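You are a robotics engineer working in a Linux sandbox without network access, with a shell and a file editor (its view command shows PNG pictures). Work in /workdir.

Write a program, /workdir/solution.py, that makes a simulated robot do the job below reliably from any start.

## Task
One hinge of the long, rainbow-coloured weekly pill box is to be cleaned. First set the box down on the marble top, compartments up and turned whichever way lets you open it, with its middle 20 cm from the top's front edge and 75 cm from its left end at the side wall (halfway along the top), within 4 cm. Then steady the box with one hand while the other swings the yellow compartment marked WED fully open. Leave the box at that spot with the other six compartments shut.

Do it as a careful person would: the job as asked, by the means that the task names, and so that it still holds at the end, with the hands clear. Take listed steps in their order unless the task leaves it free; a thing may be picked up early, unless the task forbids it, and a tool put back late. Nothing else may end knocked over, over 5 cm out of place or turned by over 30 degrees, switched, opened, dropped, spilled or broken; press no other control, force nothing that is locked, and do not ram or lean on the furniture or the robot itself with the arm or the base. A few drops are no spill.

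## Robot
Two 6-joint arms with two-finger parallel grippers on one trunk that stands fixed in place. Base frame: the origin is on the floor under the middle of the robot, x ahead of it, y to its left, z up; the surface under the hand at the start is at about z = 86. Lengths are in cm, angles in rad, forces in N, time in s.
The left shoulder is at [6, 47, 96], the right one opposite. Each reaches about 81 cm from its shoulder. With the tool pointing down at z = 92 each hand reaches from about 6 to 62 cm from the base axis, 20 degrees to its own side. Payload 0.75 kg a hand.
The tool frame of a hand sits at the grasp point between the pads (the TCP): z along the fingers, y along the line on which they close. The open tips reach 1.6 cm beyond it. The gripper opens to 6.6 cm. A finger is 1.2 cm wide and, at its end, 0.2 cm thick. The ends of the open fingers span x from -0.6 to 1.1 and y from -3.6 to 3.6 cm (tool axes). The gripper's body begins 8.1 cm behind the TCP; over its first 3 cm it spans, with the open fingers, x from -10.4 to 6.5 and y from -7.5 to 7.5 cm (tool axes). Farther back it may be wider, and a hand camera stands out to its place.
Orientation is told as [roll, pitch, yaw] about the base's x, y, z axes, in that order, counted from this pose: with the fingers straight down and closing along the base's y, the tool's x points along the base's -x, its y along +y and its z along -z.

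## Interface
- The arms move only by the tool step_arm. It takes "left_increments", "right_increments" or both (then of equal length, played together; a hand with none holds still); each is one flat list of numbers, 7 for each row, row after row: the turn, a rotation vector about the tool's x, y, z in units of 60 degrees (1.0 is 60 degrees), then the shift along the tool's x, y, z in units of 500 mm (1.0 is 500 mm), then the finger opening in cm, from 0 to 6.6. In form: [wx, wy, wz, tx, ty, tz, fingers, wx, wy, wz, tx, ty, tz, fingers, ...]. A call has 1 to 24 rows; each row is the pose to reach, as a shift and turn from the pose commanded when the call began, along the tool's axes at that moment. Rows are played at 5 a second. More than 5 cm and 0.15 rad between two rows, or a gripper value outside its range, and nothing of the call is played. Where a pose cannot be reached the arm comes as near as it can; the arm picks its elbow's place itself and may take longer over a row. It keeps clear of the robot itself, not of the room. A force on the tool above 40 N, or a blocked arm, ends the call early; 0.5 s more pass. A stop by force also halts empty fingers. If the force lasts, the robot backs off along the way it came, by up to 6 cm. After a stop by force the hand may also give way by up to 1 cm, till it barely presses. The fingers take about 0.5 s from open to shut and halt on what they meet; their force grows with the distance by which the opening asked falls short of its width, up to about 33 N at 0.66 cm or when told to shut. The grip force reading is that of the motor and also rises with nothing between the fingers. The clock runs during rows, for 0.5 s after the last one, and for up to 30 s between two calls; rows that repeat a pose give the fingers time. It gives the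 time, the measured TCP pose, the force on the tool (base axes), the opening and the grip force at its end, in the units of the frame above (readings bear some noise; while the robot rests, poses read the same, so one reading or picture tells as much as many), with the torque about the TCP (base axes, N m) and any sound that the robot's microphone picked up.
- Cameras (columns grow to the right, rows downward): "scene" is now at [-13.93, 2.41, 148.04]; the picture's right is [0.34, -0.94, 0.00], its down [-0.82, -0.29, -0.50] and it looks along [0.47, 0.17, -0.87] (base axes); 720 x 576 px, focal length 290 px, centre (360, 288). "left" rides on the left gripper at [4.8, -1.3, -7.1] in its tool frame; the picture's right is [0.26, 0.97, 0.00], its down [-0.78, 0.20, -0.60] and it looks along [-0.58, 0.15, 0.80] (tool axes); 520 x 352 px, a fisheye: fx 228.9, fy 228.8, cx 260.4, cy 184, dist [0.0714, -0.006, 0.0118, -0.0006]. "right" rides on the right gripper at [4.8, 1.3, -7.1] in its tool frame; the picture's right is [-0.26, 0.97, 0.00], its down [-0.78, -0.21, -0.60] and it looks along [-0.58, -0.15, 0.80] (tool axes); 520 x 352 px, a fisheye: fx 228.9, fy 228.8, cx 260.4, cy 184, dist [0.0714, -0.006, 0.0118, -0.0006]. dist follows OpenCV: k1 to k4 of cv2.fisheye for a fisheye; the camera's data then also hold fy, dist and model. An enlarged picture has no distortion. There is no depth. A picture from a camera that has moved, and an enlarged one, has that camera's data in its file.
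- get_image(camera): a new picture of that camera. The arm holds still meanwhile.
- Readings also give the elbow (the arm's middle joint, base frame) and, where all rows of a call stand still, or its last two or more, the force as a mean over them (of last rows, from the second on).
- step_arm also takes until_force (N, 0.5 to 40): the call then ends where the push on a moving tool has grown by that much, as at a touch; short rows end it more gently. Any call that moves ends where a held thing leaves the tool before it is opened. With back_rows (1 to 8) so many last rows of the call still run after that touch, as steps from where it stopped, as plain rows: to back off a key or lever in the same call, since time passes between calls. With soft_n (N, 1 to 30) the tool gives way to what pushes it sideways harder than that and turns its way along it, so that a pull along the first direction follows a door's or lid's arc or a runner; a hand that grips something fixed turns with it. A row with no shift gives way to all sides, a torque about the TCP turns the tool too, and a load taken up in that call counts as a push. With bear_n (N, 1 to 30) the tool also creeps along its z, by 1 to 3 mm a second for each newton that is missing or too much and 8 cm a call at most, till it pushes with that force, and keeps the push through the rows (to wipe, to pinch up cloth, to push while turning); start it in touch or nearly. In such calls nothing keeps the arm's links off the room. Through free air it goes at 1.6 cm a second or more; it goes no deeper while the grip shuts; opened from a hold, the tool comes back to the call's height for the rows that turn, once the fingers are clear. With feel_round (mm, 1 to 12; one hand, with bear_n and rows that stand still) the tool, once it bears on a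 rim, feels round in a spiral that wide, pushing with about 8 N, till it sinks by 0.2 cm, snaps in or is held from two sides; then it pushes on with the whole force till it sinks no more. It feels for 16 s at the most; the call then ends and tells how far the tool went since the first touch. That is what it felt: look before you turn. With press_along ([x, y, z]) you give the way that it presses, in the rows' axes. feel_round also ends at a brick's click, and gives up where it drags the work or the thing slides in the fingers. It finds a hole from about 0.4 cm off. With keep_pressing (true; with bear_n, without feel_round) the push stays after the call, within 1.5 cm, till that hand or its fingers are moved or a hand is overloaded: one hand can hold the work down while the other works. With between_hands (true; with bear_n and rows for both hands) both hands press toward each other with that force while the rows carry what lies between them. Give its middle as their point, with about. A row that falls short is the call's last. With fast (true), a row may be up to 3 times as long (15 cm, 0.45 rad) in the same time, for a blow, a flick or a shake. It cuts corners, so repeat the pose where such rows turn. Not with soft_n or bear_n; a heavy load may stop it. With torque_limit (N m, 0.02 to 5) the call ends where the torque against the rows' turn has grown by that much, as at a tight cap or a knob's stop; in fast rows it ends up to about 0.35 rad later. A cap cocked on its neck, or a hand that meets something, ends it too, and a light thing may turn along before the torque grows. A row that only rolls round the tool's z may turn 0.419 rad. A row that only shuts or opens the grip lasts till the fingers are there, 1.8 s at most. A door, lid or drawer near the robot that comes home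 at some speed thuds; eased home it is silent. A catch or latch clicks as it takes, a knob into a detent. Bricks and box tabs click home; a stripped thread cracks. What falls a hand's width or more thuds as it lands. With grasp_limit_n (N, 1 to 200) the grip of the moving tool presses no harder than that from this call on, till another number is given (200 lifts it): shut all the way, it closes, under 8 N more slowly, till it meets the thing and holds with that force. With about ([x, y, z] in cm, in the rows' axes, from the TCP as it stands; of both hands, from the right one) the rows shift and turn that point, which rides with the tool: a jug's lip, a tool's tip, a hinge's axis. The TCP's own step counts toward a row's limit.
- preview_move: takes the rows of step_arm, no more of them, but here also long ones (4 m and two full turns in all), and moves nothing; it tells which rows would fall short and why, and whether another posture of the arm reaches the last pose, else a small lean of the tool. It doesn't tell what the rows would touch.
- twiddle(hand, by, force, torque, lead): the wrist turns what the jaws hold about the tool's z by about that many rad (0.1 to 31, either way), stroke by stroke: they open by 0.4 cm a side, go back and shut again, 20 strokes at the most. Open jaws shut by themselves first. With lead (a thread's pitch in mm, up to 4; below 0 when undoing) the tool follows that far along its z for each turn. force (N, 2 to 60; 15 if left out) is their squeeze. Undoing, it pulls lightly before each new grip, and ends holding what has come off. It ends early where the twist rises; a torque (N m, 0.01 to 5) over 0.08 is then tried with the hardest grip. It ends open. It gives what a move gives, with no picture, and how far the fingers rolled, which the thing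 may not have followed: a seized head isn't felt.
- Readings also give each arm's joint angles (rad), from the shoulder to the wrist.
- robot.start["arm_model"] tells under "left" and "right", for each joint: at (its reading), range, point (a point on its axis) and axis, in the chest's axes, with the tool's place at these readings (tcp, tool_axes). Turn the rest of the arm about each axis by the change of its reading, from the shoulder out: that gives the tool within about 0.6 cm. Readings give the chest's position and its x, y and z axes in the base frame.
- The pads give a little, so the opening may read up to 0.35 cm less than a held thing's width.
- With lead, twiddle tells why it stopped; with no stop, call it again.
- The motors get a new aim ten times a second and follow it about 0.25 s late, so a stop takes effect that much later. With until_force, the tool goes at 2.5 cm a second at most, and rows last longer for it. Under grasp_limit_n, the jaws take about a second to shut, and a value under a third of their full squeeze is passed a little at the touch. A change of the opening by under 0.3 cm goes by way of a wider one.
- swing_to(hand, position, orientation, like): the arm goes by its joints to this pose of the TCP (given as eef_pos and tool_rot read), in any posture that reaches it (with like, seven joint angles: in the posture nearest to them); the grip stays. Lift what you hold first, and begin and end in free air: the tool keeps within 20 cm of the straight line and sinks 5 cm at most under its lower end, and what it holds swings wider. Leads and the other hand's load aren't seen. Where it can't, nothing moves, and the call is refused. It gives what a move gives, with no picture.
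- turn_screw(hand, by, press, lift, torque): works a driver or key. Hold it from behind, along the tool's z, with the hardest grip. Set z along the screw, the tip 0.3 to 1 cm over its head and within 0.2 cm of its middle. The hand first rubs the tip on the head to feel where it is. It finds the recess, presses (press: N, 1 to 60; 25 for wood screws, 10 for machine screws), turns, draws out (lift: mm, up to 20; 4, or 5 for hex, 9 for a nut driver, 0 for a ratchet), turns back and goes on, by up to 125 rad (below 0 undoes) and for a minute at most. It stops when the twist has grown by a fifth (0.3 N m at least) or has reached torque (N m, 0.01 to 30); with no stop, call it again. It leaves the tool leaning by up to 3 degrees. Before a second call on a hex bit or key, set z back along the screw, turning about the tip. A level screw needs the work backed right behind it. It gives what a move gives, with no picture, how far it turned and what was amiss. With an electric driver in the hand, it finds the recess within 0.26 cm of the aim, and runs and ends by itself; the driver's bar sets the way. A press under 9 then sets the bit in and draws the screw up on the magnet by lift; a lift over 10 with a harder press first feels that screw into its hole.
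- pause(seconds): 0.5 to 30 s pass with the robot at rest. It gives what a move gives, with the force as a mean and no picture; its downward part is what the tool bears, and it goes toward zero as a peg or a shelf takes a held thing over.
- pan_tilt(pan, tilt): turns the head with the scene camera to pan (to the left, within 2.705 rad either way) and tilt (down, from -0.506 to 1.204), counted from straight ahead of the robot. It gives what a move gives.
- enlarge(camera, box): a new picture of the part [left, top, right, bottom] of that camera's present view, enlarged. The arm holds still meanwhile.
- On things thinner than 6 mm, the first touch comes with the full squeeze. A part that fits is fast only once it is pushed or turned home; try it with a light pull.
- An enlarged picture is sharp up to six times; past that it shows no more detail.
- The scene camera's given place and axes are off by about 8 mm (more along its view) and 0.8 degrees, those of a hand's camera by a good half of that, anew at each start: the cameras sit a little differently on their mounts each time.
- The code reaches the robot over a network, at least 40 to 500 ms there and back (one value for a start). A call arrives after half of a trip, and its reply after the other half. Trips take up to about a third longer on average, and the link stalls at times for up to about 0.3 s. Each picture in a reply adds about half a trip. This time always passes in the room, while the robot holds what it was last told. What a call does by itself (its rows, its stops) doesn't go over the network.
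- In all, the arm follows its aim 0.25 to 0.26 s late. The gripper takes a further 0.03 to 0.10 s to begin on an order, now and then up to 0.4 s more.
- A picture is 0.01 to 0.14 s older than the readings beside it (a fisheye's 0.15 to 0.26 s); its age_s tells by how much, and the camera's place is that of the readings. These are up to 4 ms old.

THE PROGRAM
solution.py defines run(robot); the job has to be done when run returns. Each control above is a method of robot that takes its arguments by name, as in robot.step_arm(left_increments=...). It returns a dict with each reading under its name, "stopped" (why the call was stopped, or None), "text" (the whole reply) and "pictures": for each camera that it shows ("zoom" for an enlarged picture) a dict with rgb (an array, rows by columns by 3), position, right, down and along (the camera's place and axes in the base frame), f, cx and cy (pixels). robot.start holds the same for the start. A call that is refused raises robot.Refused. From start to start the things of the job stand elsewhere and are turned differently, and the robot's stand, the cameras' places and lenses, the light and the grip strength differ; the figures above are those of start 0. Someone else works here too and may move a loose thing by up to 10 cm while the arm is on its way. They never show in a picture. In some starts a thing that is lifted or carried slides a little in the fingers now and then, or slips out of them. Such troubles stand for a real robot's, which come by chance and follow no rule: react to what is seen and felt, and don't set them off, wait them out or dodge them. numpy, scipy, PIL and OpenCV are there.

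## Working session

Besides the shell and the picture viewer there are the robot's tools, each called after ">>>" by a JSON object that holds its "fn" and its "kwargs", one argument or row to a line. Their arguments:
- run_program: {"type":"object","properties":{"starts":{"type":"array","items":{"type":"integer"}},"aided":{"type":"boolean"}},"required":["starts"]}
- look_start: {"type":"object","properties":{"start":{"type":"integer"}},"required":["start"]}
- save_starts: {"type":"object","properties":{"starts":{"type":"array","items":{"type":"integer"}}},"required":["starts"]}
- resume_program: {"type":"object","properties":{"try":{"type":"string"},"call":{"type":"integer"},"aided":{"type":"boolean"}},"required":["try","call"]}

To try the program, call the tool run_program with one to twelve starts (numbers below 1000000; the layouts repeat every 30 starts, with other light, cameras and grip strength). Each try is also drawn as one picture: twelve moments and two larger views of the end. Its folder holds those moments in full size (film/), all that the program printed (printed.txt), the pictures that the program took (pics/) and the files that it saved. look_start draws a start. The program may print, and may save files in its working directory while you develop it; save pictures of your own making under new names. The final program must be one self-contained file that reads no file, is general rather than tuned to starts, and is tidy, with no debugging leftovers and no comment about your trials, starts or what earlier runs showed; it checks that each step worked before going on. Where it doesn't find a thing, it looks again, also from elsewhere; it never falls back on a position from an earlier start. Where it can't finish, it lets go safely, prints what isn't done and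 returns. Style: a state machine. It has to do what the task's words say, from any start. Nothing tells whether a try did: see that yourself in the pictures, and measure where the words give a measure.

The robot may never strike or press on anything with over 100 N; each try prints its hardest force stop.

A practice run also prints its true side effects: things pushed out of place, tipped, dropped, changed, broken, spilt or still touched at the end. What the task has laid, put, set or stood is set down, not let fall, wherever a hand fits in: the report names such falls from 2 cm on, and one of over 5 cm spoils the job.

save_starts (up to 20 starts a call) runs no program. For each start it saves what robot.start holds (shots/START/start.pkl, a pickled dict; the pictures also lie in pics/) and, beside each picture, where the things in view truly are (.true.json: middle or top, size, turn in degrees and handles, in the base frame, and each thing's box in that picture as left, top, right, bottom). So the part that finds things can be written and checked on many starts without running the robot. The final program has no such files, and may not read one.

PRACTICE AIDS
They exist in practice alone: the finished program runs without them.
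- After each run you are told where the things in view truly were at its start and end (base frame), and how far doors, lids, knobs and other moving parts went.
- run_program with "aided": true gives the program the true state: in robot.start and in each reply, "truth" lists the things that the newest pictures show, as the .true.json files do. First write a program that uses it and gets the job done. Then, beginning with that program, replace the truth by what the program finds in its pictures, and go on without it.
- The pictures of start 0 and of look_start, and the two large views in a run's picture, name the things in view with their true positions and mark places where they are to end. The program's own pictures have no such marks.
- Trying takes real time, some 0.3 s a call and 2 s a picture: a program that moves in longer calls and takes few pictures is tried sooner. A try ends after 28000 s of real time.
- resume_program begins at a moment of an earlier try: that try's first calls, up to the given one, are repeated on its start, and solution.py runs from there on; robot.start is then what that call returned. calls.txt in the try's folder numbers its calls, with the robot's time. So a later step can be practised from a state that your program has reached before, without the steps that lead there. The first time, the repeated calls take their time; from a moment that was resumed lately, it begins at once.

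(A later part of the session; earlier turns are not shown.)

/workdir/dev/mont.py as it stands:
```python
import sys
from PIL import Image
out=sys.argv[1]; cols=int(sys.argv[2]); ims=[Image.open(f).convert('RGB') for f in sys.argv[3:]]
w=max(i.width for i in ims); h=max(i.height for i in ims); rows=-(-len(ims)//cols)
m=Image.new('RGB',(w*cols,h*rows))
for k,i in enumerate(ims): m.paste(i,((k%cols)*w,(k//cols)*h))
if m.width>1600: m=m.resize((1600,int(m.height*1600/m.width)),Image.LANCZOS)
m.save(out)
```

>>> {"fn": "run_program", "kwargs": {
  "starts": [0,1,2,3,4,5,6,7,8,9,10,11],
  "aided": true
}}

```text
start 0: the program ran to its end; ended at 9 s after 7 calls; force stops 0; side effects: none; picture: runs/011_start0/film.png
truly, at the start (base frame, cm): pill box middle [42.4, 8.2, 87.1], turned 140.0 degrees; marble top top [63.5, -10.0, 86.0], turned -90.0 degrees; flip middle [44.5, 6.6, 88.4], turned to -0.0 degrees (shut 0.0, open 125.0); flip middle [36.4, 13.2, 88.4], turned to -0.0 degrees (shut 0.0, open 125.0); flip middle [38.4, 11.6, 88.4], turned to -0.0 degrees (shut 0.0, open 125.0); flip middle [40.5, 9.9, 88.4], turned to -0.0 degrees (shut 0.0, open 125.0); flip middle [42.5, 8.3, 88.4], turned to -0.0 degrees (shut 0.0, open 125.0); flip middle [46.5, 5.0, 88.4], turned to -0.0 degrees (shut 0.0, open 125.0); flip middle [48.5, 3.3, 88.4], turned to -0.0 degrees (shut 0.0, open 125.0); sponge middle [62.0, -32.0, 87.6]; squeegee middle [67.0, 10.0, 87.2], turned -90.0 degrees
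truly, at the end (base frame, cm): pill box middle [42.4, 8.2, 87.1], turned 140.0 degrees; marble top top [63.5, -10.0, 86.0], turned -90.0 degrees; flip middle [44.5, 6.6, 88.4], turned to -0.0 degrees (shut 0.0, open 125.0); flip middle [36.4, 13.2, 88.4], turned to -0.0 degrees (shut 0.0, open 125.0); flip middle [38.4, 11.6, 88.4], turned to -0.0 degrees (shut 0.0, open 125.0); flip middle [40.5, 9.9, 88.4], turned to -0.0 degrees (shut 0.0, open 125.0); flip middle [42.5, 8.3, 88.4], turned to -0.0 degrees (shut 0.0, open 125.0); flip middle [46.5, 5.0, 88.4], turned to -0.0 degrees (shut 0.0, open 125.0); flip middle [48.5, 3.3, 88.4], turned to -0.0 degrees (shut 0.0, open 125.0); sponge middle [62.0, -32.0, 87.6]; plastic cup middle [64.0, -45.0, 91.0], turned -90.0 degrees
truly, parts that move: flip turns from 0 (shut) to 125 (open) degrees: -0 at the start, -0 to -0 on the way, -0 at the end; flip turns from 0 (shut) to 125 (open) degrees: -0 at the start, -0 to -0 on the way, -0 at the end; flip turns from 0 (shut) to 125 (open) degrees: -0 at the start, -0 to -0 on the way, -0 at the end; flip turns from 0 (shut) to 125 (open) degrees: -0 at the start, -0 to -0 on the way, -0 at the end; flip turns from 0 (shut) to 125 (open) degrees: -0 at the start, -0 to -0 on the way, -0 at the end; flip turns from 0 (shut) to 125 (open) degrees: -0 at the start, -0 to -0 on the way, -0 at the end; flip turns from 0 (shut) to 125 (open) degrees: -0 at the start, -0 to -0 on the way, -0 at the end
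  [1] left t=2.5 p [ 26.98  27.22 106.47] err [ 0.15 -0.06 -0.16] dq [ 4  8 -2 -2 -1 -1] mv [0 0 0 0 0 0] F [8.9, -9.6, 6.0] w 6.61 0.1 sp 19.0 b 1.54  
  [1] follow {'err': array([-0.02,  0.22,  0.47]), 'leads': [[-2, 8, 4, 8, 6, 3], [-3, -14, -6, -8, -2, -8]]}
  [2] right t=5.7 p [ 26.45 -27.37 106.27] err [-0.18  0.1  -0.35] dq [  4  -2  14   4 -12   6] mv [0 0 0 0 0 0] F [8.5, 9.8, 4.6] w 6.61 0.0 sp 19.4 b 1.55  
  [2] follow {'err': array([-0.55, -0.37,  0.27]), 'leads': [[3, 8, -7, 8, 10, 8], [-4, -8, -6, -8, -8, -7]]}
290.1
  [7] fit [42.07  8.22 85.75] [  0.6  -0.1 140.6] share 0.99 [0, 1, 2, 3, 4, 5, 6] truth ([42.4, 8.2, 87.1], 140.0, 0) []

start 1: the program ran to its end; ended at 10 s after 7 calls; force stops 0; side effects: none; picture: runs/011_start1/film.png
truly, at the start (base frame, cm): pill box middle [45.8, 7.3, 87.1], turned 110.0 degrees; marble top top [63.5, -5.0, 86.0], turned -90.0 degrees; flip middle [46.8, 4.9, 88.4], turned to -0.0 degrees (shut 0.0, open 125.0); flip middle [43.2, 14.7, 88.4], turned to -0.0 degrees (shut 0.0, open 125.0); flip middle [44.1, 12.2, 88.4], turned to -0.0 degrees (shut 0.0, open 125.0); flip middle [45.0, 9.8, 88.4], turned to -0.0 degrees (shut 0.0, open 125.0); flip middle [45.9, 7.3, 88.4], turned to -0.0 degrees (shut 0.0, open 125.0); flip middle [47.7, 2.4, 88.4], turned to -0.0 degrees (shut 0.0, open 125.0); flip middle [48.5, 0.0, 88.4], turned to -0.0 degrees (shut 0.0, open 125.0); squeegee middle [67.0, 15.0, 87.2], turned -90.0 degrees; sponge middle [62.0, -27.0, 87.6]
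truly, at the end (base frame, cm): pill box middle [45.8, 7.3, 87.1], turned 110.0 degrees; marble top top [63.5, -5.0, 86.0], turned -90.0 degrees; flip middle [46.8, 4.9, 88.4], turned to -0.0 degrees (shut 0.0, open 125.0); flip middle [43.2, 14.7, 88.4], turned to -0.0 degrees (shut 0.0, open 125.0); flip middle [44.1, 12.2, 88.4], turned to -0.0 degrees (shut 0.0, open 125.0); flip middle [45.0, 9.8, 88.4], turned to -0.0 degrees (shut 0.0, open 125.0); flip middle [45.9, 7.3, 88.4], turned to -0.0 degrees (shut 0.0, open 125.0); flip middle [47.7, 2.4, 88.4], turned to -0.0 degrees (shut 0.0, open 125.0); flip middle [48.5, 0.0, 88.4], turned to -0.0 degrees (shut 0.0, open 125.0); sponge middle [62.0, -27.0, 87.6]; plastic cup middle [64.0, -40.0, 91.0], turned -90.0 degrees
truly, parts that move: flip turns from 0 (shut) to 125 (open) degrees: -0 at the start, -0 to -0 on the way, -0 at the end; flip turns from 0 (shut) to 125 (open) degrees: -0 at the start, -0 to -0 on the way, -0 at the end; flip turns from 0 (shut) to 125 (open) degrees: -0 at the start, -0 to -0 on the way, -0 at the end; flip turns from 0 (shut) to 125 (open) degrees: -0 at the start, -0 to -0 on the way, -0 at the end; flip turns from 0 (shut) to 125 (open) degrees: -0 at the start, -0 to -0 on the way, -0 at the end; flip turns from 0 (shut) to 125 (open) degrees: -0 at the start, -0 to -0 on the way, -0 at the end; flip turns from 0 (shut) to 125 (open) degrees: -0 at the start, -0 to -0 on the way, -0 at the end
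  [1] left t=2.6 p [ 26.94  27.1  106.5 ] err [ 0.11 -0.18 -0.13] dq [ 2 10 -5 -5  0 -2] mv [0 0 0 0 0 0] F [8.7, -9.4, 6.8] w 6.62 0.0 sp 18.9 b 1.54  
  [1] follow {'err': array([-0.06,  0.1 ,  0.5 ]), 'leads': [[0, 8, 6, 8, 6, 4], [-3, -16, -6, -8, -2, -8]]}
  [2] right t=6.1 p [ 27.   -27.12 106.48] err [ 0.17  0.16 -0.15] dq [ -6  16 -10   8   7  -6] mv [0 0 0 0 0 0] F [8.8, 10.1, 6.4] w 6.59 0.1 sp 18.8 b 1.55  
  [2] follow {'err': array([ 0.  , -0.12,  0.48]), 'leads': [[3, 8, 10, 8, 6, 8], [3, -20, -6, -8, -7, 2]]}
364.1
  [7] fit [45.95  7.02 85.23] [  0.3   0.4 109.8] share 1.00 [0, 1, 2, 3, 4, 5, 6] truth ([45.8, 7.3, 87.1], 110.0, 0) []

start 2: the program ran to its end; ended at 9 s after 7 calls; force stops 0; side effects: none; picture: runs/011_start2/film.png
truly, at the start (base frame, cm): pill box middle [43.7, 5.4, 87.1], turned -94.0 degrees; marble top top [63.5, -10.0, 86.0], turned -90.0 degrees; flip middle [43.8, 8.0, 88.4], turned to -0.0 degrees (shut 0.0, open 125.0); flip middle [44.2, 13.2, 88.4], turned to -0.0 degrees (shut 0.0, open 125.0); flip middle [44.0, 10.6, 88.4], turned to -0.0 degrees (shut 0.0, open 125.0); flip middle [43.6, 5.4, 88.4], turned to -0.0 degrees (shut 0.0, open 125.0); flip middle [43.4, 2.8, 88.4], turned to -0.0 degrees (shut 0.0, open 125.0); flip middle [43.1, -2.4, 88.4], turned to -0.0 degrees (shut 0.0, open 125.0); flip middle [43.2, 0.2, 88.4], turned to -0.0 degrees (shut 0.0, open 125.0); squeegee middle [67.0, 10.0, 87.2], turned -90.0 degrees; top left drawer middle [52.6, 42.5, 69.3], slid to -0.0 (shut 0.0, open 42.0)
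truly, at the end (base frame, cm): pill box middle [43.7, 5.4, 87.1], turned -94.0 degrees; marble top top [63.5, -10.0, 86.0], turned -90.0 degrees; flip middle [43.8, 8.0, 88.4], turned to -0.0 degrees (shut 0.0, open 125.0); flip middle [44.2, 13.2, 88.4], turned to -0.0 degrees (shut 0.0, open 125.0); flip middle [44.0, 10.6, 88.4], turned to -0.0 degrees (shut 0.0, open 125.0); flip middle [43.6, 5.4, 88.4], turned to -0.0 degrees (shut 0.0, open 125.0); flip middle [43.4, 2.8, 88.4], turned to -0.0 degrees (shut 0.0, open 125.0); flip middle [43.1, -2.4, 88.4], turned to -0.0 degrees (shut 0.0, open 125.0); flip middle [43.2, 0.2, 88.4], turned to -0.0 degrees (shut 0.0, open 125.0); sponge middle [62.0, -32.0, 87.6]; plastic cup middle [64.0, -45.0, 91.0], turned -90.0 degrees
truly, parts that move: flip turns from 0 (shut) to 125 (open) degrees: -0 at the start, -0 to -0 on the way, -0 at the end; flip turns from 0 (shut) to 125 (open) degrees: -0 at the start, -0 to -0 on the way, -0 at the end; flip turns from 0 (shut) to 125 (open) degrees: -0 at the start, -0 to -0 on the way, -0 at the end; flip turns from 0 (shut) to 125 (open) degrees: -0 at the start, -0 to -0 on the way, -0 at the end; flip turns from 0 (shut) to 125 (open) degrees: -0 at the start, -0 to -0 on the way, -0 at the end; flip turns from 0 (shut) to 125 (open) degrees: -0 at the start, -0 to -0 on the way, -0 at the end; flip turns from 0 (shut) to 125 (open) degrees: -0 at the start, -0 to -0 on the way, -0 at the end; top left drawer slides from 0 (shut) to 420 (open) mm: -0 at the start, -0 to -0 on the way, -0 at the end
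  [1] left t=2.4 p [ 26.84  27.19 106.35] err [ 0.33 -0.16 -0.27] dq [ 5 16 -6 -2 -2  3] mv [0 0 0 0 0 0] F [10.7, -8.7, 4.6] w 6.59 0.1 sp 18.9 b 1.55  
  [1] follow {'err': array([-0.16,  0.19,  0.35]), 'leads': [[3, 8, 7, 8, 3, 8], [-4, -20, -6, -8, -8, -5]]}
  [2] right t=5.7 p [ 26.69 -27.19 106.44] err [-0.14  0.09 -0.19] dq [2 6 0 5 5 2] mv [0 0 0 0 0 0] F [8.8, 10.7, 6.0] w 6.6 0.1 sp 19.1 b 1.55  
  [2] follow {'err': array([-0.31, -0.19,  0.44]), 'leads': [[3, 8, 2, 8, 6, 8], [-3, -13, -6, -8, -6, -4]]}
326.1
  [7] fit [42.39  4.13 86.  ] [ -0.6  -0.6 -94.2] share 1.00 [0, 1, 2, 3, 4, 5, 6] truth ([43.7, 5.4, 87.1], -94.0, 0) []

start 3: the program ran to its end; ended at 9 s after 7 calls; force stops 0; side effects: none; picture: runs/011_start3/film.png
truly, at the start (base frame, cm): pill box middle [38.5, 7.8, 87.1], turned -171.0 degrees; marble top top [58.5, -5.0, 86.0], turned -90.0 degrees; flip middle [41.1, 8.3, 88.4], turned to -0.0 degrees (shut 0.0, open 125.0); flip middle [38.5, 7.9, 88.4], turned to -0.0 degrees (shut 0.0, open 125.0); flip middle [35.9, 7.5, 88.4], turned to -0.0 degrees (shut 0.0, open 125.0); flip middle [43.6, 8.7, 88.4], turned to -0.0 degrees (shut 0.0, open 125.0); flip middle [33.4, 7.0, 88.4], turned to -0.0 degrees (shut 0.0, open 125.0); flip middle [46.2, 9.2, 88.4], turned to -0.0 degrees (shut 0.0, open 125.0); flip middle [30.8, 6.6, 88.4], turned to -0.0 degrees (shut 0.0, open 125.0); squeegee middle [62.0, 15.0, 87.2], turned -90.0 degrees; sponge middle [57.0, -27.0, 87.6]; top left drawer middle [47.6, 47.5, 69.3], slid to -0.0 (shut 0.0, open 42.0)
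truly, at the end (base frame, cm): pill box middle [38.5, 7.8, 87.1], turned -171.0 degrees; marble top top [58.5, -5.0, 86.0], turned -90.0 degrees; flip middle [41.1, 8.3, 88.4], turned to -0.0 degrees (shut 0.0, open 125.0); flip middle [30.8, 6.6, 88.4], turned to -0.0 degrees (shut 0.0, open 125.0); flip middle [33.4, 7.0, 88.4], turned to -0.0 degrees (shut 0.0, open 125.0); flip middle [35.9, 7.5, 88.4], turned to -0.0 degrees (shut 0.0, open 125.0); flip middle [38.5, 7.9, 88.4], turned to -0.0 degrees (shut 0.0, open 125.0); flip middle [43.6, 8.7, 88.4], turned to -0.0 degrees (shut 0.0, open 125.0); flip middle [46.2, 9.2, 88.4], turned to -0.0 degrees (shut 0.0, open 125.0); sponge middle [57.0, -27.0, 87.6]; plastic cup middle [59.0, -40.0, 91.0], turned -90.0 degrees; squeegee middle [62.0, 15.0, 87.2], turned -90.0 degrees
truly, parts that move: flip turns from 0 (shut) to 125 (open) degrees: -0 at the start, -0 to -0 on the way, -0 at the end; flip turns from 0 (shut) to 125 (open) degrees: -0 at the start, -0 to -0 on the way, -0 at the end; flip turns from 0 (shut) to 125 (open) degrees: -0 at the start, -0 to -0 on the way, -0 at the end; flip turns from 0 (shut) to 125 (open) degrees: -0 at the start, -0 to -0 on the way, -0 at the end; flip turns from 0 (shut) to 125 (open) degrees: -0 at the start, -0 to -0 on the way, -0 at the end; flip turns from 0 (shut) to 125 (open) degrees: -0 at the start, -0 to -0 on the way, -0 at the end; flip turns from 0 (shut) to 125 (open) degrees: -0 at the start, -0 to -0 on the way, -0 at the end; top left drawer slides from 0 (shut) to 420 (open) mm: -0 at the start, -0 to -0 on the way, -0 at the end
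  [1] left t=2.3 p [ 26.81  27.13 106.42] err [ 0.3  -0.22 -0.2 ] dq [ 1 15 -8  1 -3 -3] mv [0 0 0 0 0 0] F [11.3, -8.1, 3.1] w 6.61 0.0 sp 18.9 b 1.55  
  [1] follow {'err': array([-0.19,  0.13,  0.42]), 'leads': [[3, 8, 8, 8, 4, 8], [-1, -19, -6, -8, -8, 0]]}
  [2] right t=5.2 p [ 26.69 -27.11 106.4 ] err [-0.14  0.17 -0.23] dq [4 6 2 5 1 2] mv [0 0 0 0 0 0] F [8.3, 9.0, 6.5] w 6.57 0.0 sp 19.1 b 1.54  
  [2] follow {'err': array([-0.31, -0.11,  0.4 ]), 'leads': [[3, 8, 1, 8, 6, 8], [-4, -13, -6, -8, -3, -4]]}
302.6
  [7] fit [39.13  6.94 85.21] [   0.7   -0.1 -170.6] share 0.92 [0, 1, 2, 3, 4, 5, 6] truth ([38.5, 7.8, 87.1], -171.0, 0) []

start 4: the program ran to its end; ended at 9 s after 7 calls; force stops 0; side effects: none; picture: runs/011_start4/film.png
truly, at the start (base frame, cm): pill box middle [40.4, 6.5, 87.1], turned 142.0 degrees; marble top top [58.5, -10.0, 86.0], turned -90.0 degrees; flip middle [42.5, 5.0, 88.4], turned to -0.0 degrees (shut 0.0, open 125.0); flip middle [34.3, 11.4, 88.4], turned to -0.0 degrees (shut 0.0, open 125.0); flip middle [44.6, 3.4, 88.4], turned to -0.0 degrees (shut 0.0, open 125.0); flip middle [46.6, 1.8, 88.4], turned to -0.0 degrees (shut 0.0, open 125.0); flip middle [40.5, 6.6, 88.4], turned to -0.0 degrees (shut 0.0, open 125.0); flip middle [36.4, 9.8, 88.4], turned to -0.0 degrees (shut 0.0, open 125.0); flip middle [38.4, 8.2, 88.4], turned to -0.0 degrees (shut 0.0, open 125.0); sponge middle [57.0, -32.0, 87.6]; squeegee middle [62.0, 10.0, 87.2], turned -90.0 degrees; toothbrush middle [74.5, -11.0, 86.8], turned -87.0 degrees
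truly, at the end (base frame, cm): pill box middle [40.4, 6.5, 87.1], turned 142.0 degrees; marble top top [58.5, -10.0, 86.0], turned -90.0 degrees; flip middle [42.5, 5.0, 88.4], turned to -0.0 degrees (shut 0.0, open 125.0); flip middle [34.3, 11.4, 88.4], turned to -0.0 degrees (shut 0.0, open 125.0); flip middle [36.4, 9.8, 88.4], turned to -0.0 degrees (shut 0.0, open 125.0); flip middle [38.4, 8.2, 88.4], turned to -0.0 degrees (shut 0.0, open 125.0); flip middle [40.5, 6.6, 88.4], turned to -0.0 degrees (shut 0.0, open 125.0); flip middle [44.6, 3.4, 88.4], turned to -0.0 degrees (shut 0.0, open 125.0); sponge middle [57.0, -32.0, 87.6]; flip middle [46.6, 1.8, 88.4], turned to -0.0 degrees (shut 0.0, open 125.0); plastic cup middle [59.0, -45.0, 91.0], turned -90.0 degrees
truly, parts that move: flip turns from 0 (shut) to 125 (open) degrees: -0 at the start, -0 to -0 on the way, -0 at the end; flip turns from 0 (shut) to 125 (open) degrees: -0 at the start, -0 to -0 on the way, -0 at the end; flip turns from 0 (shut) to 125 (open) degrees: -0 at the start, -0 to -0 on the way, -0 at the end; flip turns from 0 (shut) to 125 (open) degrees: -0 at the start, -0 to -0 on the way, -0 at the end; flip turns from 0 (shut) to 125 (open) degrees: -0 at the start, -0 to -0 on the way, -0 at the end; flip turns from 0 (shut) to 125 (open) degrees: -0 at the start, -0 to -0 on the way, -0 at the end; flip turns from 0 (shut) to 125 (open) degrees: -0 at the start, -0 to -0 on the way, -0 at the end
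  [1] left t=2.8 p [ 26.95  26.97 106.47] err [ 0.12 -0.31 -0.16] dq [ -3  16 -10  -3   4  -5] mv [0 0 0 0 0 0] F [8.6, -9.8, 7.2] w 6.6 0.0 sp 18.8 b 1.55  
  [1] follow {'err': array([-0.05, -0.03,  0.47]), 'leads': [[3, 8, 10, 8, 6, 6], [-3, -20, -6, -8, -5, -8]]}
  [2] right t=5.9 p [ 26.85 -27.14 106.32] err [ 0.22  0.33 -0.3 ] dq [  4  13  -2  -1 -10   6] mv [0 0 0 0 0 0] F [8.1, 9.9, 4.2] w 6.61 0.1 sp 19.0 b 1.55  
  [2] follow {'err': array([-0.15, -0.14,  0.32]), 'leads': [[3, 8, 4, 8, 9, 8], [-4, -18, -6, -8, -8, -6]]}
269.5
  [7] fit [41.05  6.85 85.83] [ -0.   -0.3 141.1] share 0.97 [0, 1, 2, 3, 4, 5, 6] truth ([40.4, 6.5, 87.1], 142.0, 0) []

start 5: the program ran to its end; ended at 8 s after 7 calls; force stops 0; side effects: none; picture: runs/011_start5/film.png
truly, at the start (base frame, cm): pill box middle [38.7, 7.7, 87.1], turned 104.0 degrees; marble top top [58.5, -5.0, 86.0], turned -90.0 degrees; flip middle [39.4, 5.2, 88.4], turned to -0.0 degrees (shut 0.0, open 125.0); flip middle [40.7, 0.2, 88.4], turned to -0.0 degrees (shut 0.0, open 125.0); flip middle [40.0, 2.7, 88.4], turned to -0.0 degrees (shut 0.0, open 125.0); flip middle [36.9, 15.3, 88.4], turned to -0.0 degrees (shut 0.0, open 125.0); flip middle [37.5, 12.8, 88.4], turned to -0.0 degrees (shut 0.0, open 125.0); flip middle [38.2, 10.2, 88.4], turned to -0.0 degrees (shut 0.0, open 125.0); flip middle [38.8, 7.7, 88.4], turned to -0.0 degrees (shut 0.0, open 125.0); sponge middle [57.0, -27.0, 87.6]; plastic cup middle [59.0, -40.0, 91.0], turned -90.0 degrees; bud vase middle [73.0, -25.0, 93.5], turned -90.0 degrees; squeegee middle [62.0, 15.0, 87.2], turned -90.0 degrees
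truly, at the end (base frame, cm): pill box middle [38.7, 7.7, 87.1], turned 104.0 degrees; marble top top [58.5, -5.0, 86.0], turned -90.0 degrees; flip middle [39.4, 5.2, 88.4], turned to -0.0 degrees (shut 0.0, open 125.0); flip middle [36.9, 15.3, 88.4], turned to -0.0 degrees (shut 0.0, open 125.0); flip middle [37.5, 12.8, 88.4], turned to -0.0 degrees (shut 0.0, open 125.0); flip middle [38.2, 10.2, 88.4], turned to -0.0 degrees (shut 0.0, open 125.0); flip middle [38.8, 7.7, 88.4], turned to -0.0 degrees (shut 0.0, open 125.0); flip middle [40.0, 2.7, 88.4], turned to -0.0 degrees (shut 0.0, open 125.0); sponge middle [57.0, -27.0, 87.6]; flip middle [40.7, 0.2, 88.4], turned to -0.0 degrees (shut 0.0, open 125.0); plastic cup middle [59.0, -40.0, 91.0], turned -90.0 degrees; squeegee middle [62.0, 15.0, 87.2], turned -90.0 degrees
truly, parts that move: flip turns from 0 (shut) to 125 (open) degrees: -0 at the start, -0 to -0 on the way, -0 at the end; flip turns from 0 (shut) to 125 (open) degrees: -0 at the start, -0 to -0 on the way, -0 at the end; flip turns from 0 (shut) to 125 (open) degrees: -0 at the start, -0 to -0 on the way, -0 at the end; flip turns from 0 (shut) to 125 (open) degrees: -0 at the start, -0 to -0 on the way, -0 at the end; flip turns from 0 (shut) to 125 (open) degrees: -0 at the start, -0 to -0 on the way, -0 at the end; flip turns from 0 (shut) to 125 (open) degrees: -0 at the start, -0 to -0 on the way, -0 at the end; flip turns from 0 (shut) to 125 (open) degrees: -0 at the start, -0 to -0 on the way, -0 at the end
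  [1] left t=2.8 p [ 27.01  27.13 106.44] err [ 0.18 -0.15 -0.19] dq [ 5 14 -7 -7  3  1] mv [0 0 0 0 0 0] F [9.5, -10.1, 7.2] w 6.6 0.0 sp 18.9 b 1.55  
  [1] follow {'err': array([0.01, 0.13, 0.44]), 'leads': [[-3, 8, 7, 8, 6, 2], [-3, -19, -6, -8, -4, -8]]}
  [2] right t=5.4 p [ 26.78 -27.2  106.43] err [ 0.15  0.27 -0.19] dq [ 2 10 -3  2 -6 -2] mv [0 0 0 0 0 0] F [8.4, 9.5, 3.5] w 6.6 0.0 sp 19.0 b 1.55  
  [2] follow {'err': array([-0.22, -0.2 ,  0.43]), 'leads': [[3, 8, 5, 8, 6, 8], [-2, -16, -6, -8, -8, -1]]}
367.3
  [7] fit [39.1   8.06 84.8 ] [  1.2   0.2 104.5] share 1.00 [0, 1, 2, 3, 4, 5, 6] truth ([38.7, 7.7, 87.1], 104.0, 0) []

start 6: the program ran to its end; ended at 9 s after 7 calls; force stops 0; side effects: none; picture: runs/011_start6/film.png
truly, at the start (base frame, cm): pill box middle [43.2, 8.4, 87.1], turned 121.0 degrees; marble top top [63.5, -10.0, 86.0], turned -90.0 degrees; flip middle [44.6, 6.2, 88.4], turned to -0.0 degrees (shut 0.0, open 125.0); flip middle [39.3, 15.1, 88.4], turned to -0.0 degrees (shut 0.0, open 125.0); flip middle [40.6, 12.9, 88.4], turned to -0.0 degrees (shut 0.0, open 125.0); flip middle [41.9, 10.7, 88.4], turned to -0.0 degrees (shut 0.0, open 125.0); flip middle [43.3, 8.4, 88.4], turned to -0.0 degrees (shut 0.0, open 125.0); flip middle [47.3, 1.8, 88.4], turned to -0.0 degrees (shut 0.0, open 125.0); flip middle [46.0, 4.0, 88.4], turned to -0.0 degrees (shut 0.0, open 125.0)
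truly, at the end (base frame, cm): pill box middle [43.2, 8.4, 87.1], turned 121.0 degrees; marble top top [63.5, -10.0, 86.0], turned -90.0 degrees; flip middle [44.6, 6.2, 88.4], turned to -0.0 degrees (shut 0.0, open 125.0); flip middle [39.3, 15.1, 88.4], turned to -0.0 degrees (shut 0.0, open 125.0); flip middle [40.6, 12.9, 88.4], turned to -0.0 degrees (shut 0.0, open 125.0); flip middle [41.9, 10.7, 88.4], turned to -0.0 degrees (shut 0.0, open 125.0); flip middle [43.3, 8.4, 88.4], turned to -0.0 degrees (shut 0.0, open 125.0); flip middle [46.0, 4.0, 88.4], turned to -0.0 degrees (shut 0.0, open 125.0); flip middle [47.3, 1.8, 88.4], turned to -0.0 degrees (shut 0.0, open 125.0); sponge middle [62.0, -32.0, 87.6]; plastic cup middle [64.0, -45.0, 91.0], turned -90.0 degrees
truly, parts that move: flip turns from 0 (shut) to 125 (open) degrees: -0 at the start, -0 to -0 on the way, -0 at the end; flip turns from 0 (shut) to 125 (open) degrees: -0 at the start, -0 to -0 on the way, -0 at the end; flip turns from 0 (shut) to 125 (open) degrees: -0 at the start, -0 to -0 on the way, -0 at the end; flip turns from 0 (shut) to 125 (open) degrees: -0 at the start, -0 to -0 on the way, -0 at the end; flip turns from 0 (shut) to 125 (open) degrees: -0 at the start, -0 to -0 on the way, -0 at the end; flip turns from 0 (shut) to 125 (open) degrees: -0 at the start, -0 to -0 on the way, -0 at the end; flip turns from 0 (shut) to 125 (open) degrees: -0 at the start, -0 to -0 on the way, -0 at the end
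  [1] left t=2.2 p [ 26.95  27.08 106.34] err [ 0.12 -0.2  -0.29] dq [-3 15 -5  1  1 -3] mv [0 0 0 0 0 0] F [8.9, -9.0, 6.6] w 6.6 0.1 sp 18.9 b 1.54  
  [1] follow {'err': array([-0.05,  0.08,  0.34]), 'leads': [[3, 8, 6, 8, 6, 4], [-3, -19, -6, -8, -3, -8]]}
  [2] right t=5.4 p [ 26.68 -27.03 106.47] err [-0.15  0.25 -0.16] dq [ 5  9 -4  7  6  3] mv [0 0 0 0 0 0] F [9.0, 9.1, 6.6] w 6.6 0.1 sp 19.0 b 1.55  
  [2] follow {'err': array([-0.32, -0.03,  0.47]), 'leads': [[3, 8, 5, 8, 6, 8], [-4, -15, -6, -8, -6, -4]]}
352.6
  [7] fit [43.1   8.84 86.65] [  0.1  -0.2 121.2] share 0.99 [0, 1, 2, 3, 4, 5, 6] truth ([43.2, 8.4, 87.1], 121.0, 0) []

start 7: the program ran to its end; ended at 9 s after 7 calls; force stops 0; side effects: none; picture: runs/011_start7/film.png
truly, at the start (base frame, cm): pill box middle [37.5, 8.6, 87.1], turned -50.0 degrees; marble top top [58.5, -10.0, 86.0], turned -90.0 degrees; flip middle [35.8, 10.5, 88.4], turned to -0.0 degrees (shut 0.0, open 125.0); flip middle [32.4, 14.5, 88.4], turned to -0.0 degrees (shut 0.0, open 125.0); flip middle [34.1, 12.5, 88.4], turned to -0.0 degrees (shut 0.0, open 125.0); flip middle [37.4, 8.5, 88.4], turned to -0.0 degrees (shut 0.0, open 125.0); flip middle [39.1, 6.5, 88.4], turned to -0.0 degrees (shut 0.0, open 125.0); flip middle [42.4, 2.5, 88.4], turned to -0.0 degrees (shut 0.0, open 125.0); flip middle [40.7, 4.5, 88.4], turned to -0.0 degrees (shut 0.0, open 125.0); squeegee middle [62.0, 10.0, 87.2], turned -90.0 degrees; sponge middle [57.0, -32.0, 87.6]; top left drawer middle [47.6, 42.5, 69.3], slid to -0.0 (shut 0.0, open 42.0); microfibre cloth middle [66.1, 45.9, 86.3]; toothbrush middle [74.5, -11.0, 86.8], turned -87.0 degrees; plastic cup middle [59.0, -45.0, 91.0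], turned -90.0 degrees
truly, at the end (base frame, cm): pill box middle [37.5, 8.6, 87.1], turned -50.0 degrees; marble top top [58.5, -10.0, 86.0], turned -90.0 degrees; flip middle [35.8, 10.5, 88.4], turned to -0.0 degrees (shut 0.0, open 125.0); flip middle [32.4, 14.5, 88.4], turned to -0.0 degrees (shut 0.0, open 125.0); flip middle [34.1, 12.5, 88.4], turned to -0.0 degrees (shut 0.0, open 125.0); flip middle [37.4, 8.5, 88.4], turned to -0.0 degrees (shut 0.0, open 125.0); flip middle [39.1, 6.5, 88.4], turned to -0.0 degrees (shut 0.0, open 125.0); flip middle [40.7, 4.5, 88.4], turned to -0.0 degrees (shut 0.0, open 125.0); flip middle [42.4, 2.5, 88.4], turned to -0.0 degrees (shut 0.0, open 125.0); sponge middle [57.0, -32.0, 87.6]; plastic cup middle [59.0, -45.0, 91.0], turned -90.0 degrees
truly, parts that move: flip turns from 0 (shut) to 125 (open) degrees: -0 at the start, -0 to -0 on the way, -0 at the end; flip turns from 0 (shut) to 125 (open) degrees: -0 at the start, -0 to -0 on the way, -0 at the end; flip turns from 0 (shut) to 125 (open) degrees: -0 at the start, -0 to -0 on the way, -0 at the end; flip turns from 0 (shut) to 125 (open) degrees: -0 at the start, -0 to -0 on the way, -0 at the end; flip turns from 0 (shut) to 125 (open) degrees: -0 at the start, -0 to -0 on the way, -0 at the end; flip turns from 0 (shut) to 125 (open) degrees: -0 at the start, -0 to -0 on the way, -0 at the end; flip turns from 0 (shut) to 125 (open) degrees: -0 at the start, -0 to -0 on the way, -0 at the end; top left drawer slides from 0 (shut) to 420 (open) mm: -0 at the start, -0 to -0 on the way, -0 at the end
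  [1] left t=2.5 p [ 26.76  27.02 106.44] err [ 0.25 -0.33 -0.18] dq [-4 15 -9  3 -4 -1] mv [0 0 0 0 0 0] F [11.1, -8.8, 3.9] w 6.6 0.1 sp 18.8 b 1.55  
  [1] follow {'err': array([-0.24,  0.02,  0.44]), 'leads': [[3, 8, 8, 8, 4, 8], [2, -20, -6, -8, -8, -2]]}
  [2] right t=5.6 p [ 26.82 -27.37 106.63] err [0.19 0.1  0.01] dq [-3  3 -3  2 -5 -1] mv [0 0 0 0 0 0] F [6.9, 9.3, 3.9] w 6.61 0.0 sp 19.0 b 1.55  
  [2] follow {'err': array([-0.18, -0.37,  0.63]), 'leads': [[3, 8, 5, 8, 5, 8], [2, -11, -6, -8, -8, -2]]}
302.6
  [7] fit [36.53  6.69 85.32] [ -0.8   0.  -51.2] share 1.00 [0, 1, 2, 3, 4, 5, 6] truth ([37.5, 8.6, 87.1], -50.0, 0) []

start 8: the program ran to its end; ended at 10 s after 7 calls; force stops 0; side effects: none; picture: runs/011_start8/film.png
truly, at the start (base frame, cm): pill box middle [44.5, 7.8, 87.1], turned 56.0 degrees; marble top top [63.5, -10.0, 86.0], turned -90.0 degrees; flip middle [43.1, 5.6, 88.4], turned to -0.0 degrees (shut 0.0, open 125.0); flip middle [40.3, 1.2, 88.4], turned to -0.0 degrees (shut 0.0, open 125.0); flip middle [41.7, 3.4, 88.4], turned to -0.0 degrees (shut 0.0, open 125.0); flip middle [44.6, 7.7, 88.4], turned to -0.0 degrees (shut 0.0, open 125.0); flip middle [46.0, 9.9, 88.4], turned to -0.0 degrees (shut 0.0, open 125.0); flip middle [47.5, 12.1, 88.4], turned to -0.0 degrees (shut 0.0, open 125.0); flip middle [48.9, 14.2, 88.4], turned to -0.0 degrees (shut 0.0, open 125.0); sponge middle [62.0, -32.0, 87.6]; squeegee middle [67.0, 10.0, 87.2], turned -90.0 degrees
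truly, at the end (base frame, cm): pill box middle [44.5, 7.8, 87.1], turned 56.0 degrees; marble top top [63.5, -10.0, 86.0], turned -90.0 degrees; flip middle [43.1, 5.6, 88.4], turned to -0.0 degrees (shut 0.0, open 125.0); flip middle [48.9, 14.2, 88.4], turned to -0.0 degrees (shut 0.0, open 125.0); flip middle [47.5, 12.1, 88.4], turned to -0.0 degrees (shut 0.0, open 125.0); flip middle [46.0, 9.9, 88.4], turned to -0.0 degrees (shut 0.0, open 125.0); flip middle [44.6, 7.7, 88.4], turned to -0.0 degrees (shut 0.0, open 125.0); flip middle [41.7, 3.4, 88.4], turned to -0.0 degrees (shut 0.0, open 125.0); flip middle [40.3, 1.2, 88.4], turned to -0.0 degrees (shut 0.0, open 125.0); sponge middle [62.0, -32.0, 87.6]; plastic cup middle [64.0, -45.0, 91.0], turned -90.0 degrees
truly, parts that move: flip turns from 0 (shut) to 125 (open) degrees: -0 at the start, -0 to -0 on the way, -0 at the end; flip turns from 0 (shut) to 125 (open) degrees: -0 at the start, -0 to -0 on the way, -0 at the end; flip turns from 0 (shut) to 125 (open) degrees: -0 at the start, -0 to -0 on the way, -0 at the end; flip turns from 0 (shut) to 125 (open) degrees: -0 at the start, -0 to -0 on the way, -0 at the end; flip turns from 0 (shut) to 125 (open) degrees: -0 at the start, -0 to -0 on the way, -0 at the end; flip turns from 0 (shut) to 125 (open) degrees: -0 at the start, -0 to -0 on the way, -0 at the end; flip turns from 0 (shut) to 125 (open) degrees: -0 at the start, -0 to -0 on the way, -0 at the end
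  [1] left t=2.4 p [ 27.04  27.12 106.51] err [ 0.21 -0.16 -0.12] dq [  1  15 -11  -1   6  -2] mv [0 0 0 0 0 0] F [8.7, -10.3, 7.4] w 6.61 0.0 sp 18.8 b 1.55  
  [1] follow {'err': array([0.04, 0.12, 0.51]), 'leads': [[0, 8, 10, 8, 6, 3], [-3, -20, -6, -8, -6, -8]]}
  [2] right t=5.7 p [ 26.7  -27.2  106.33] err [ 0.07  0.27 -0.29] dq [  4   8   2   2 -10   7] mv [0 0 0 0 0 0] F [9.4, 9.7, 3.0] w 6.62 0.0 sp 19.1 b 1.55  
  [2] follow {'err': array([-0.3 , -0.2 ,  0.33]), 'leads': [[3, 8, 1, 8, 9, 8], [-4, -15, -6, -8, -8, -7]]}
285.1
  [7] fit [44.56  8.94 87.03] [ 0.1 -1.1 57.2] share 1.00 [0, 1, 2, 3, 4, 5, 6] truth ([44.5, 7.8, 87.1], 56.0, 0) []

start 9: the program ran to its end; ended at 11 s after 7 calls; force stops 0; side effects: none; picture: runs/011_start9/film.png
truly, at the start (base frame, cm): pill box middle [38.8, 6.0, 87.1], turned 79.0 degrees; marble top top [58.5, -10.0, 86.0], turned -90.0 degrees; flip middle [38.4, 3.4, 88.4], turned to -0.0 degrees (shut 0.0, open 125.0); flip middle [39.9, 11.1, 88.4], turned to -0.0 degrees (shut 0.0, open 125.0); flip middle [40.4, 13.6, 88.4], turned to -0.0 degrees (shut 0.0, open 125.0); flip middle [39.4, 8.5, 88.4], turned to -0.0 degrees (shut 0.0, open 125.0); flip middle [38.9, 6.0, 88.4], turned to -0.0 degrees (shut 0.0, open 125.0); flip middle [37.4, -1.7, 88.4], turned to -0.0 degrees (shut 0.0, open 125.0); flip middle [37.9, 0.9, 88.4], turned to -0.0 degrees (shut 0.0, open 125.0); sponge middle [57.0, -32.0, 87.6]; squeegee middle [62.0, 10.0, 87.2], turned -90.0 degrees; toothbrush middle [74.5, -11.0, 86.8], turned -87.0 degrees; plastic cup middle [59.0, -45.0, 91.0], turned -90.0 degrees
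truly, at the end (base frame, cm): pill box middle [38.8, 6.0, 87.1], turned 79.0 degrees; marble top top [58.5, -10.0, 86.0], turned -90.0 degrees; flip middle [38.4, 3.4, 88.4], turned to -0.0 degrees (shut 0.0, open 125.0); flip middle [40.4, 13.6, 88.4], turned to -0.0 degrees (shut 0.0, open 125.0); flip middle [39.9, 11.1, 88.4], turned to -0.0 degrees (shut 0.0, open 125.0); flip middle [39.4, 8.5, 88.4], turned to -0.0 degrees (shut 0.0, open 125.0); flip middle [38.9, 6.0, 88.4], turned to -0.0 degrees (shut 0.0, open 125.0); flip middle [37.4, -1.7, 88.4], turned to -0.0 degrees (shut 0.0, open 125.0); flip middle [37.9, 0.9, 88.4], turned to -0.0 degrees (shut 0.0, open 125.0); sponge middle [57.0, -32.0, 87.6]; plastic cup middle [59.0, -45.0, 91.0], turned -90.0 degrees
truly, parts that move: flip turns from 0 (shut) to 125 (open) degrees: -0 at the start, -0 to -0 on the way, -0 at the end; flip turns from 0 (shut) to 125 (open) degrees: -0 at the start, -0 to -0 on the way, -0 at the end; flip turns from 0 (shut) to 125 (open) degrees: -0 at the start, -0 to -0 on the way, -0 at the end; flip turns from 0 (shut) to 125 (open) degrees: -0 at the start, -0 to -0 on the way, -0 at the end; flip turns from 0 (shut) to 125 (open) degrees: -0 at the start, -0 to -0 on the way, -0 at the end; flip turns from 0 (shut) to 125 (open) degrees: -0 at the start, -0 to -0 on the way, -0 at the end; flip turns from 0 (shut) to 125 (open) degrees: -0 at the start, -0 to -0 on the way, -0 at the end
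  [1] left t=2.9 p [ 26.82  27.26 106.4 ] err [ 0.19 -0.21 -0.22] dq [ 2 11 -3 -4 -5  1] mv [0 0 0 0 0 0] F [8.2, -9.2, 2.5] w 6.6 0.1 sp 19.0 b 1.55  
  [1] follow {'err': array([-0.18,  0.26,  0.4 ]), 'leads': [[-1, 8, 5, 8, 5, 2], [-3, -17, -6, -8, -8, -8]]}
  [2] right t=6.3 p [ 26.93 -27.14 106.4 ] err [ 0.3   0.33 -0.22] dq [-2 14 -6  4 -8  3] mv [0 0 0 0 0 0] F [9.9, 9.8, 3.8] w 6.57 0.0 sp 18.9 b 1.55  
  [2] follow {'err': array([-0.07, -0.14,  0.4 ]), 'leads': [[3, 8, 7, 8, 8, 8], [0, -19, -6, -8, -8, -5]]}
312.5
  [7] fit [39.78  5.96 85.83] [ 0.6 -0.4 78.5] share 1.00 [0, 1, 2, 3, 4, 5, 6] truth ([38.8, 6.0, 87.1], 79.0, 0) []

start 10: the program ran to its end; ended at 9 s after 7 calls; force stops 0; side effects: none; picture: runs/011_start10/film.png
truly, at the start (base frame, cm): pill box middle [38.4, 1.4, 87.1], turned -135.0 degrees; marble top top [58.5, -10.0, 86.0], turned -90.0 degrees; flip middle [40.2, 3.3, 88.4], turned to -0.0 degrees (shut 0.0, open 125.0); flip middle [32.9, -4.1, 88.4], turned to -0.0 degrees (shut 0.0, open 125.0); flip middle [42.0, 5.2, 88.4], turned to -0.0 degrees (shut 0.0, open 125.0); flip middle [43.8, 7.0, 88.4], turned to -0.0 degrees (shut 0.0, open 125.0); flip middle [34.7, -2.2, 88.4], turned to -0.0 degrees (shut 0.0, open 125.0); flip middle [38.3, 1.5, 88.4], turned to -0.0 degrees (shut 0.0, open 125.0); flip middle [36.5, -0.4, 88.4], turned to -0.0 degrees (shut 0.0, open 125.0); sponge middle [57.0, -32.0, 87.6]; squeegee middle [62.0, 10.0, 87.2], turned -90.0 degrees; plastic cup middle [59.0, -45.0, 91.0], turned -90.0 degrees
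truly, at the end (base frame, cm): pill box middle [38.4, 1.4, 87.1], turned -135.0 degrees; marble top top [58.5, -10.0, 86.0], turned -90.0 degrees; flip middle [40.2, 3.3, 88.4], turned to -0.0 degrees (shut 0.0, open 125.0); flip middle [32.9, -4.1, 88.4], turned to -0.0 degrees (shut 0.0, open 125.0); flip middle [43.8, 7.0, 88.4], turned to -0.0 degrees (shut 0.0, open 125.0); flip middle [42.0, 5.2, 88.4], turned to -0.0 degrees (shut 0.0, open 125.0); flip middle [34.7, -2.2, 88.4], turned to -0.0 degrees (shut 0.0, open 125.0); flip middle [38.3, 1.5, 88.4], turned to -0.0 degrees (shut 0.0, open 125.0); flip middle [36.5, -0.4, 88.4], turned to -0.0 degrees (shut 0.0, open 125.0); sponge middle [57.0, -32.0, 87.6]; plastic cup middle [59.0, -45.0, 91.0], turned -90.0 degrees; top left drawer middle [47.6, 42.5, 69.3], slid to -0.0 (shut 0.0, open 42.0)
truly, parts that move: flip turns from 0 (shut) to 125 (open) degrees: -0 at the start, -0 to -0 on the way, -0 at the end; flip turns from 0 (shut) to 125 (open) degrees: -0 at the start, -0 to -0 on the way, -0 at the end; flip turns from 0 (shut) to 125 (open) degrees: -0 at the start, -0 to -0 on the way, -0 at the end; flip turns from 0 (shut) to 125 (open) degrees: -0 at the start, -0 to -0 on the way, -0 at the end; flip turns from 0 (shut) to 125 (open) degrees: -0 at the start, -0 to -0 on the way, -0 at the end; flip turns from 0 (shut) to 125 (open) degrees: -0 at the start, -0 to -0 on the way, -0 at the end; flip turns from 0 (shut) to 125 (open) degrees: -0 at the start, -0 to -0 on the way, -0 at the end; top left drawer slides from 0 (shut) to 420 (open) mm: -0 at the start, -0 to -0 on the way, -0 at the end
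  [1] left t=2.6 p [ 26.92  27.39 106.47] err [ 0.29 -0.08 -0.15] dq [ 5 11 -5 -1 -2  7] mv [0 0 0 0 0 0] F [8.9, -10.1, 3.9] w 6.6 0.1 sp 18.9 b 1.55  
  [1] follow {'err': array([-0.08,  0.39,  0.47]), 'leads': [[-3, 8, 6, 8, 3, -3], [-3, -17, -6, -8, -8, -8]]}
  [2] right t=5.0 p [ 26.84 -27.17 106.48] err [ 0.21  0.3  -0.14] dq [ 0 14 -9  3 -2  2] mv [0 0 0 0 0 0] F [10.1, 11.0, 5.3] w 6.58 0.0 sp 18.9 b 1.56  
  [2] follow {'err': array([-0.16, -0.17,  0.48]), 'leads': [[3, 8, 8, 8, 3, 8], [-1, -19, -6, -8, -8, -4]]}
313.0
  [7] fit [38.64 -0.17 85.12] [  -0.    -0.9 -134.2] share 1.00 [0, 1, 2, 3, 4, 5, 6] truth ([38.4, 1.4, 87.1], -135.0, 0) []

start 11: the program ran to its end; ended at 8 s after 7 calls; force stops 0; side effects: none; picture: runs/011_start11/film.png
truly, at the start (base frame, cm): pill box middle [39.2, 0.2, 87.1], turned -44.0 degrees; marble top top [58.5, -10.0, 86.0], turned -90.0 degrees; flip middle [37.3, 1.9, 88.4], turned to -0.0 degrees (shut 0.0, open 125.0); flip middle [33.5, 5.5, 88.4], turned to -0.0 degrees (shut 0.0, open 125.0); flip middle [35.4, 3.7, 88.4], turned to -0.0 degrees (shut 0.0, open 125.0); flip middle [39.1, 0.1, 88.4], turned to -0.0 degrees (shut 0.0, open 125.0); flip middle [42.9, -3.5, 88.4], turned to -0.0 degrees (shut 0.0, open 125.0); flip middle [41.0, -1.7, 88.4], turned to -0.0 degrees (shut 0.0, open 125.0); flip middle [44.8, -5.3, 88.4], turned to -0.0 degrees (shut 0.0, open 125.0); sponge middle [57.0, -32.0, 87.6]; squeegee middle [62.0, 10.0, 87.2], turned -90.0 degrees; plastic cup middle [59.0, -45.0, 91.0], turned -90.0 degrees
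truly, at the end (base frame, cm): pill box middle [39.2, 0.2, 87.1], turned -44.0 degrees; marble top top [58.5, -10.0, 86.0], turned -90.0 degrees; flip middle [37.3, 1.9, 88.4], turned to -0.0 degrees (shut 0.0, open 125.0); flip middle [33.5, 5.5, 88.4], turned to -0.0 degrees (shut 0.0, open 125.0); flip middle [35.4, 3.7, 88.4], turned to -0.0 degrees (shut 0.0, open 125.0); flip middle [44.8, -5.3, 88.4], turned to -0.0 degrees (shut 0.0, open 125.0); flip middle [42.9, -3.5, 88.4], turned to -0.0 degrees (shut 0.0, open 125.0); flip middle [41.0, -1.7, 88.4], turned to -0.0 degrees (shut 0.0, open 125.0); flip middle [39.1, 0.1, 88.4], turned to -0.0 degrees (shut 0.0, open 125.0); sponge middle [57.0, -32.0, 87.6]; plastic cup middle [59.0, -45.0, 91.0], turned -90.0 degrees
truly, parts that move: flip turns from 0 (shut) to 125 (open) degrees: -0 at the start, -0 to -0 on the way, -0 at the end; flip turns from 0 (shut) to 125 (open) degrees: -0 at the start, -0 to -0 on the way, -0 at the end; flip turns from 0 (shut) to 125 (open) degrees: -0 at the start, -0 to -0 on the way, -0 at the end; flip turns from 0 (shut) to 125 (open) degrees: -0 at the start, -0 to -0 on the way, -0 at the end; flip turns from 0 (shut) to 125 (open) degrees: -0 at the start, -0 to -0 on the way, -0 at the end; flip turns from 0 (shut) to 125 (open) degrees: -0 at the start, -0 to -0 on the way, -0 at the end; flip turns from 0 (shut) to 125 (open) degrees: -0 at the start, -0 to -0 on the way, -0 at the end
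  [1] left t=2.9 p [ 26.91  27.33 106.57] err [ 0.28 -0.14 -0.05] dq [ 6  9 -7 -4 -3 11] mv [0 0 0 0 0 0] F [8.1, -10.6, 5.4] w 6.6 0.0 sp 18.9 b 1.55  
  [1] follow {'err': array([-0.09,  0.33,  0.57]), 'leads': [[-3, 8, 7, 8, 4, -5], [-3, -15, -6, -8, -8, -8]]}
  [2] right t=5.5 p [ 26.67 -27.19 106.46] err [ 0.04  0.28 -0.16] dq [ 5  8 -2  1 -5  8] mv [0 0 0 0 0 0] F [8.9, 10.2, 4.6] w 6.61 0.1 sp 19.0 b 1.55  
  [2] follow {'err': array([-0.33, -0.19,  0.46]), 'leads': [[3, 8, 4, 8, 5, 8], [-5, -15, -6, -8, -8, -8]]}
290.9
  [7] fit [38.69 -0.68 85.02] [ -0.9  -0.3 -44.2] share 0.96 [0, 1, 2, 3, 4, 5, 6] truth ([39.2, 0.2, 87.1], -44.0, 0) []
```

```bash
cd /workdir && ls runs/011_start0/pics; python3 dev/mont.py /tmp/m1.png 3 runs/011_start{0,1,2,3,5,6}/pics/00[1-9]_scene.png; python3 dev/mont.py /tmp/m2.png 3 $(for i in 0 2 3; do ls runs/011_start$i/pics/*zoom.png | head -1; done) $(for i in 0 2 3; do ls runs/011_start$i/pics/*zoom.png | head -2| tail -1; done)
```

```text
000_left.json
000_left.png
000_right.json
000_right.png
000_scene.json
000_scene.png
005_scene.json
005_scene.png
006_zoom.json
006_zoom.png
007_zoom.json
007_zoom.png
008_zoom.json
008_zoom.png
```

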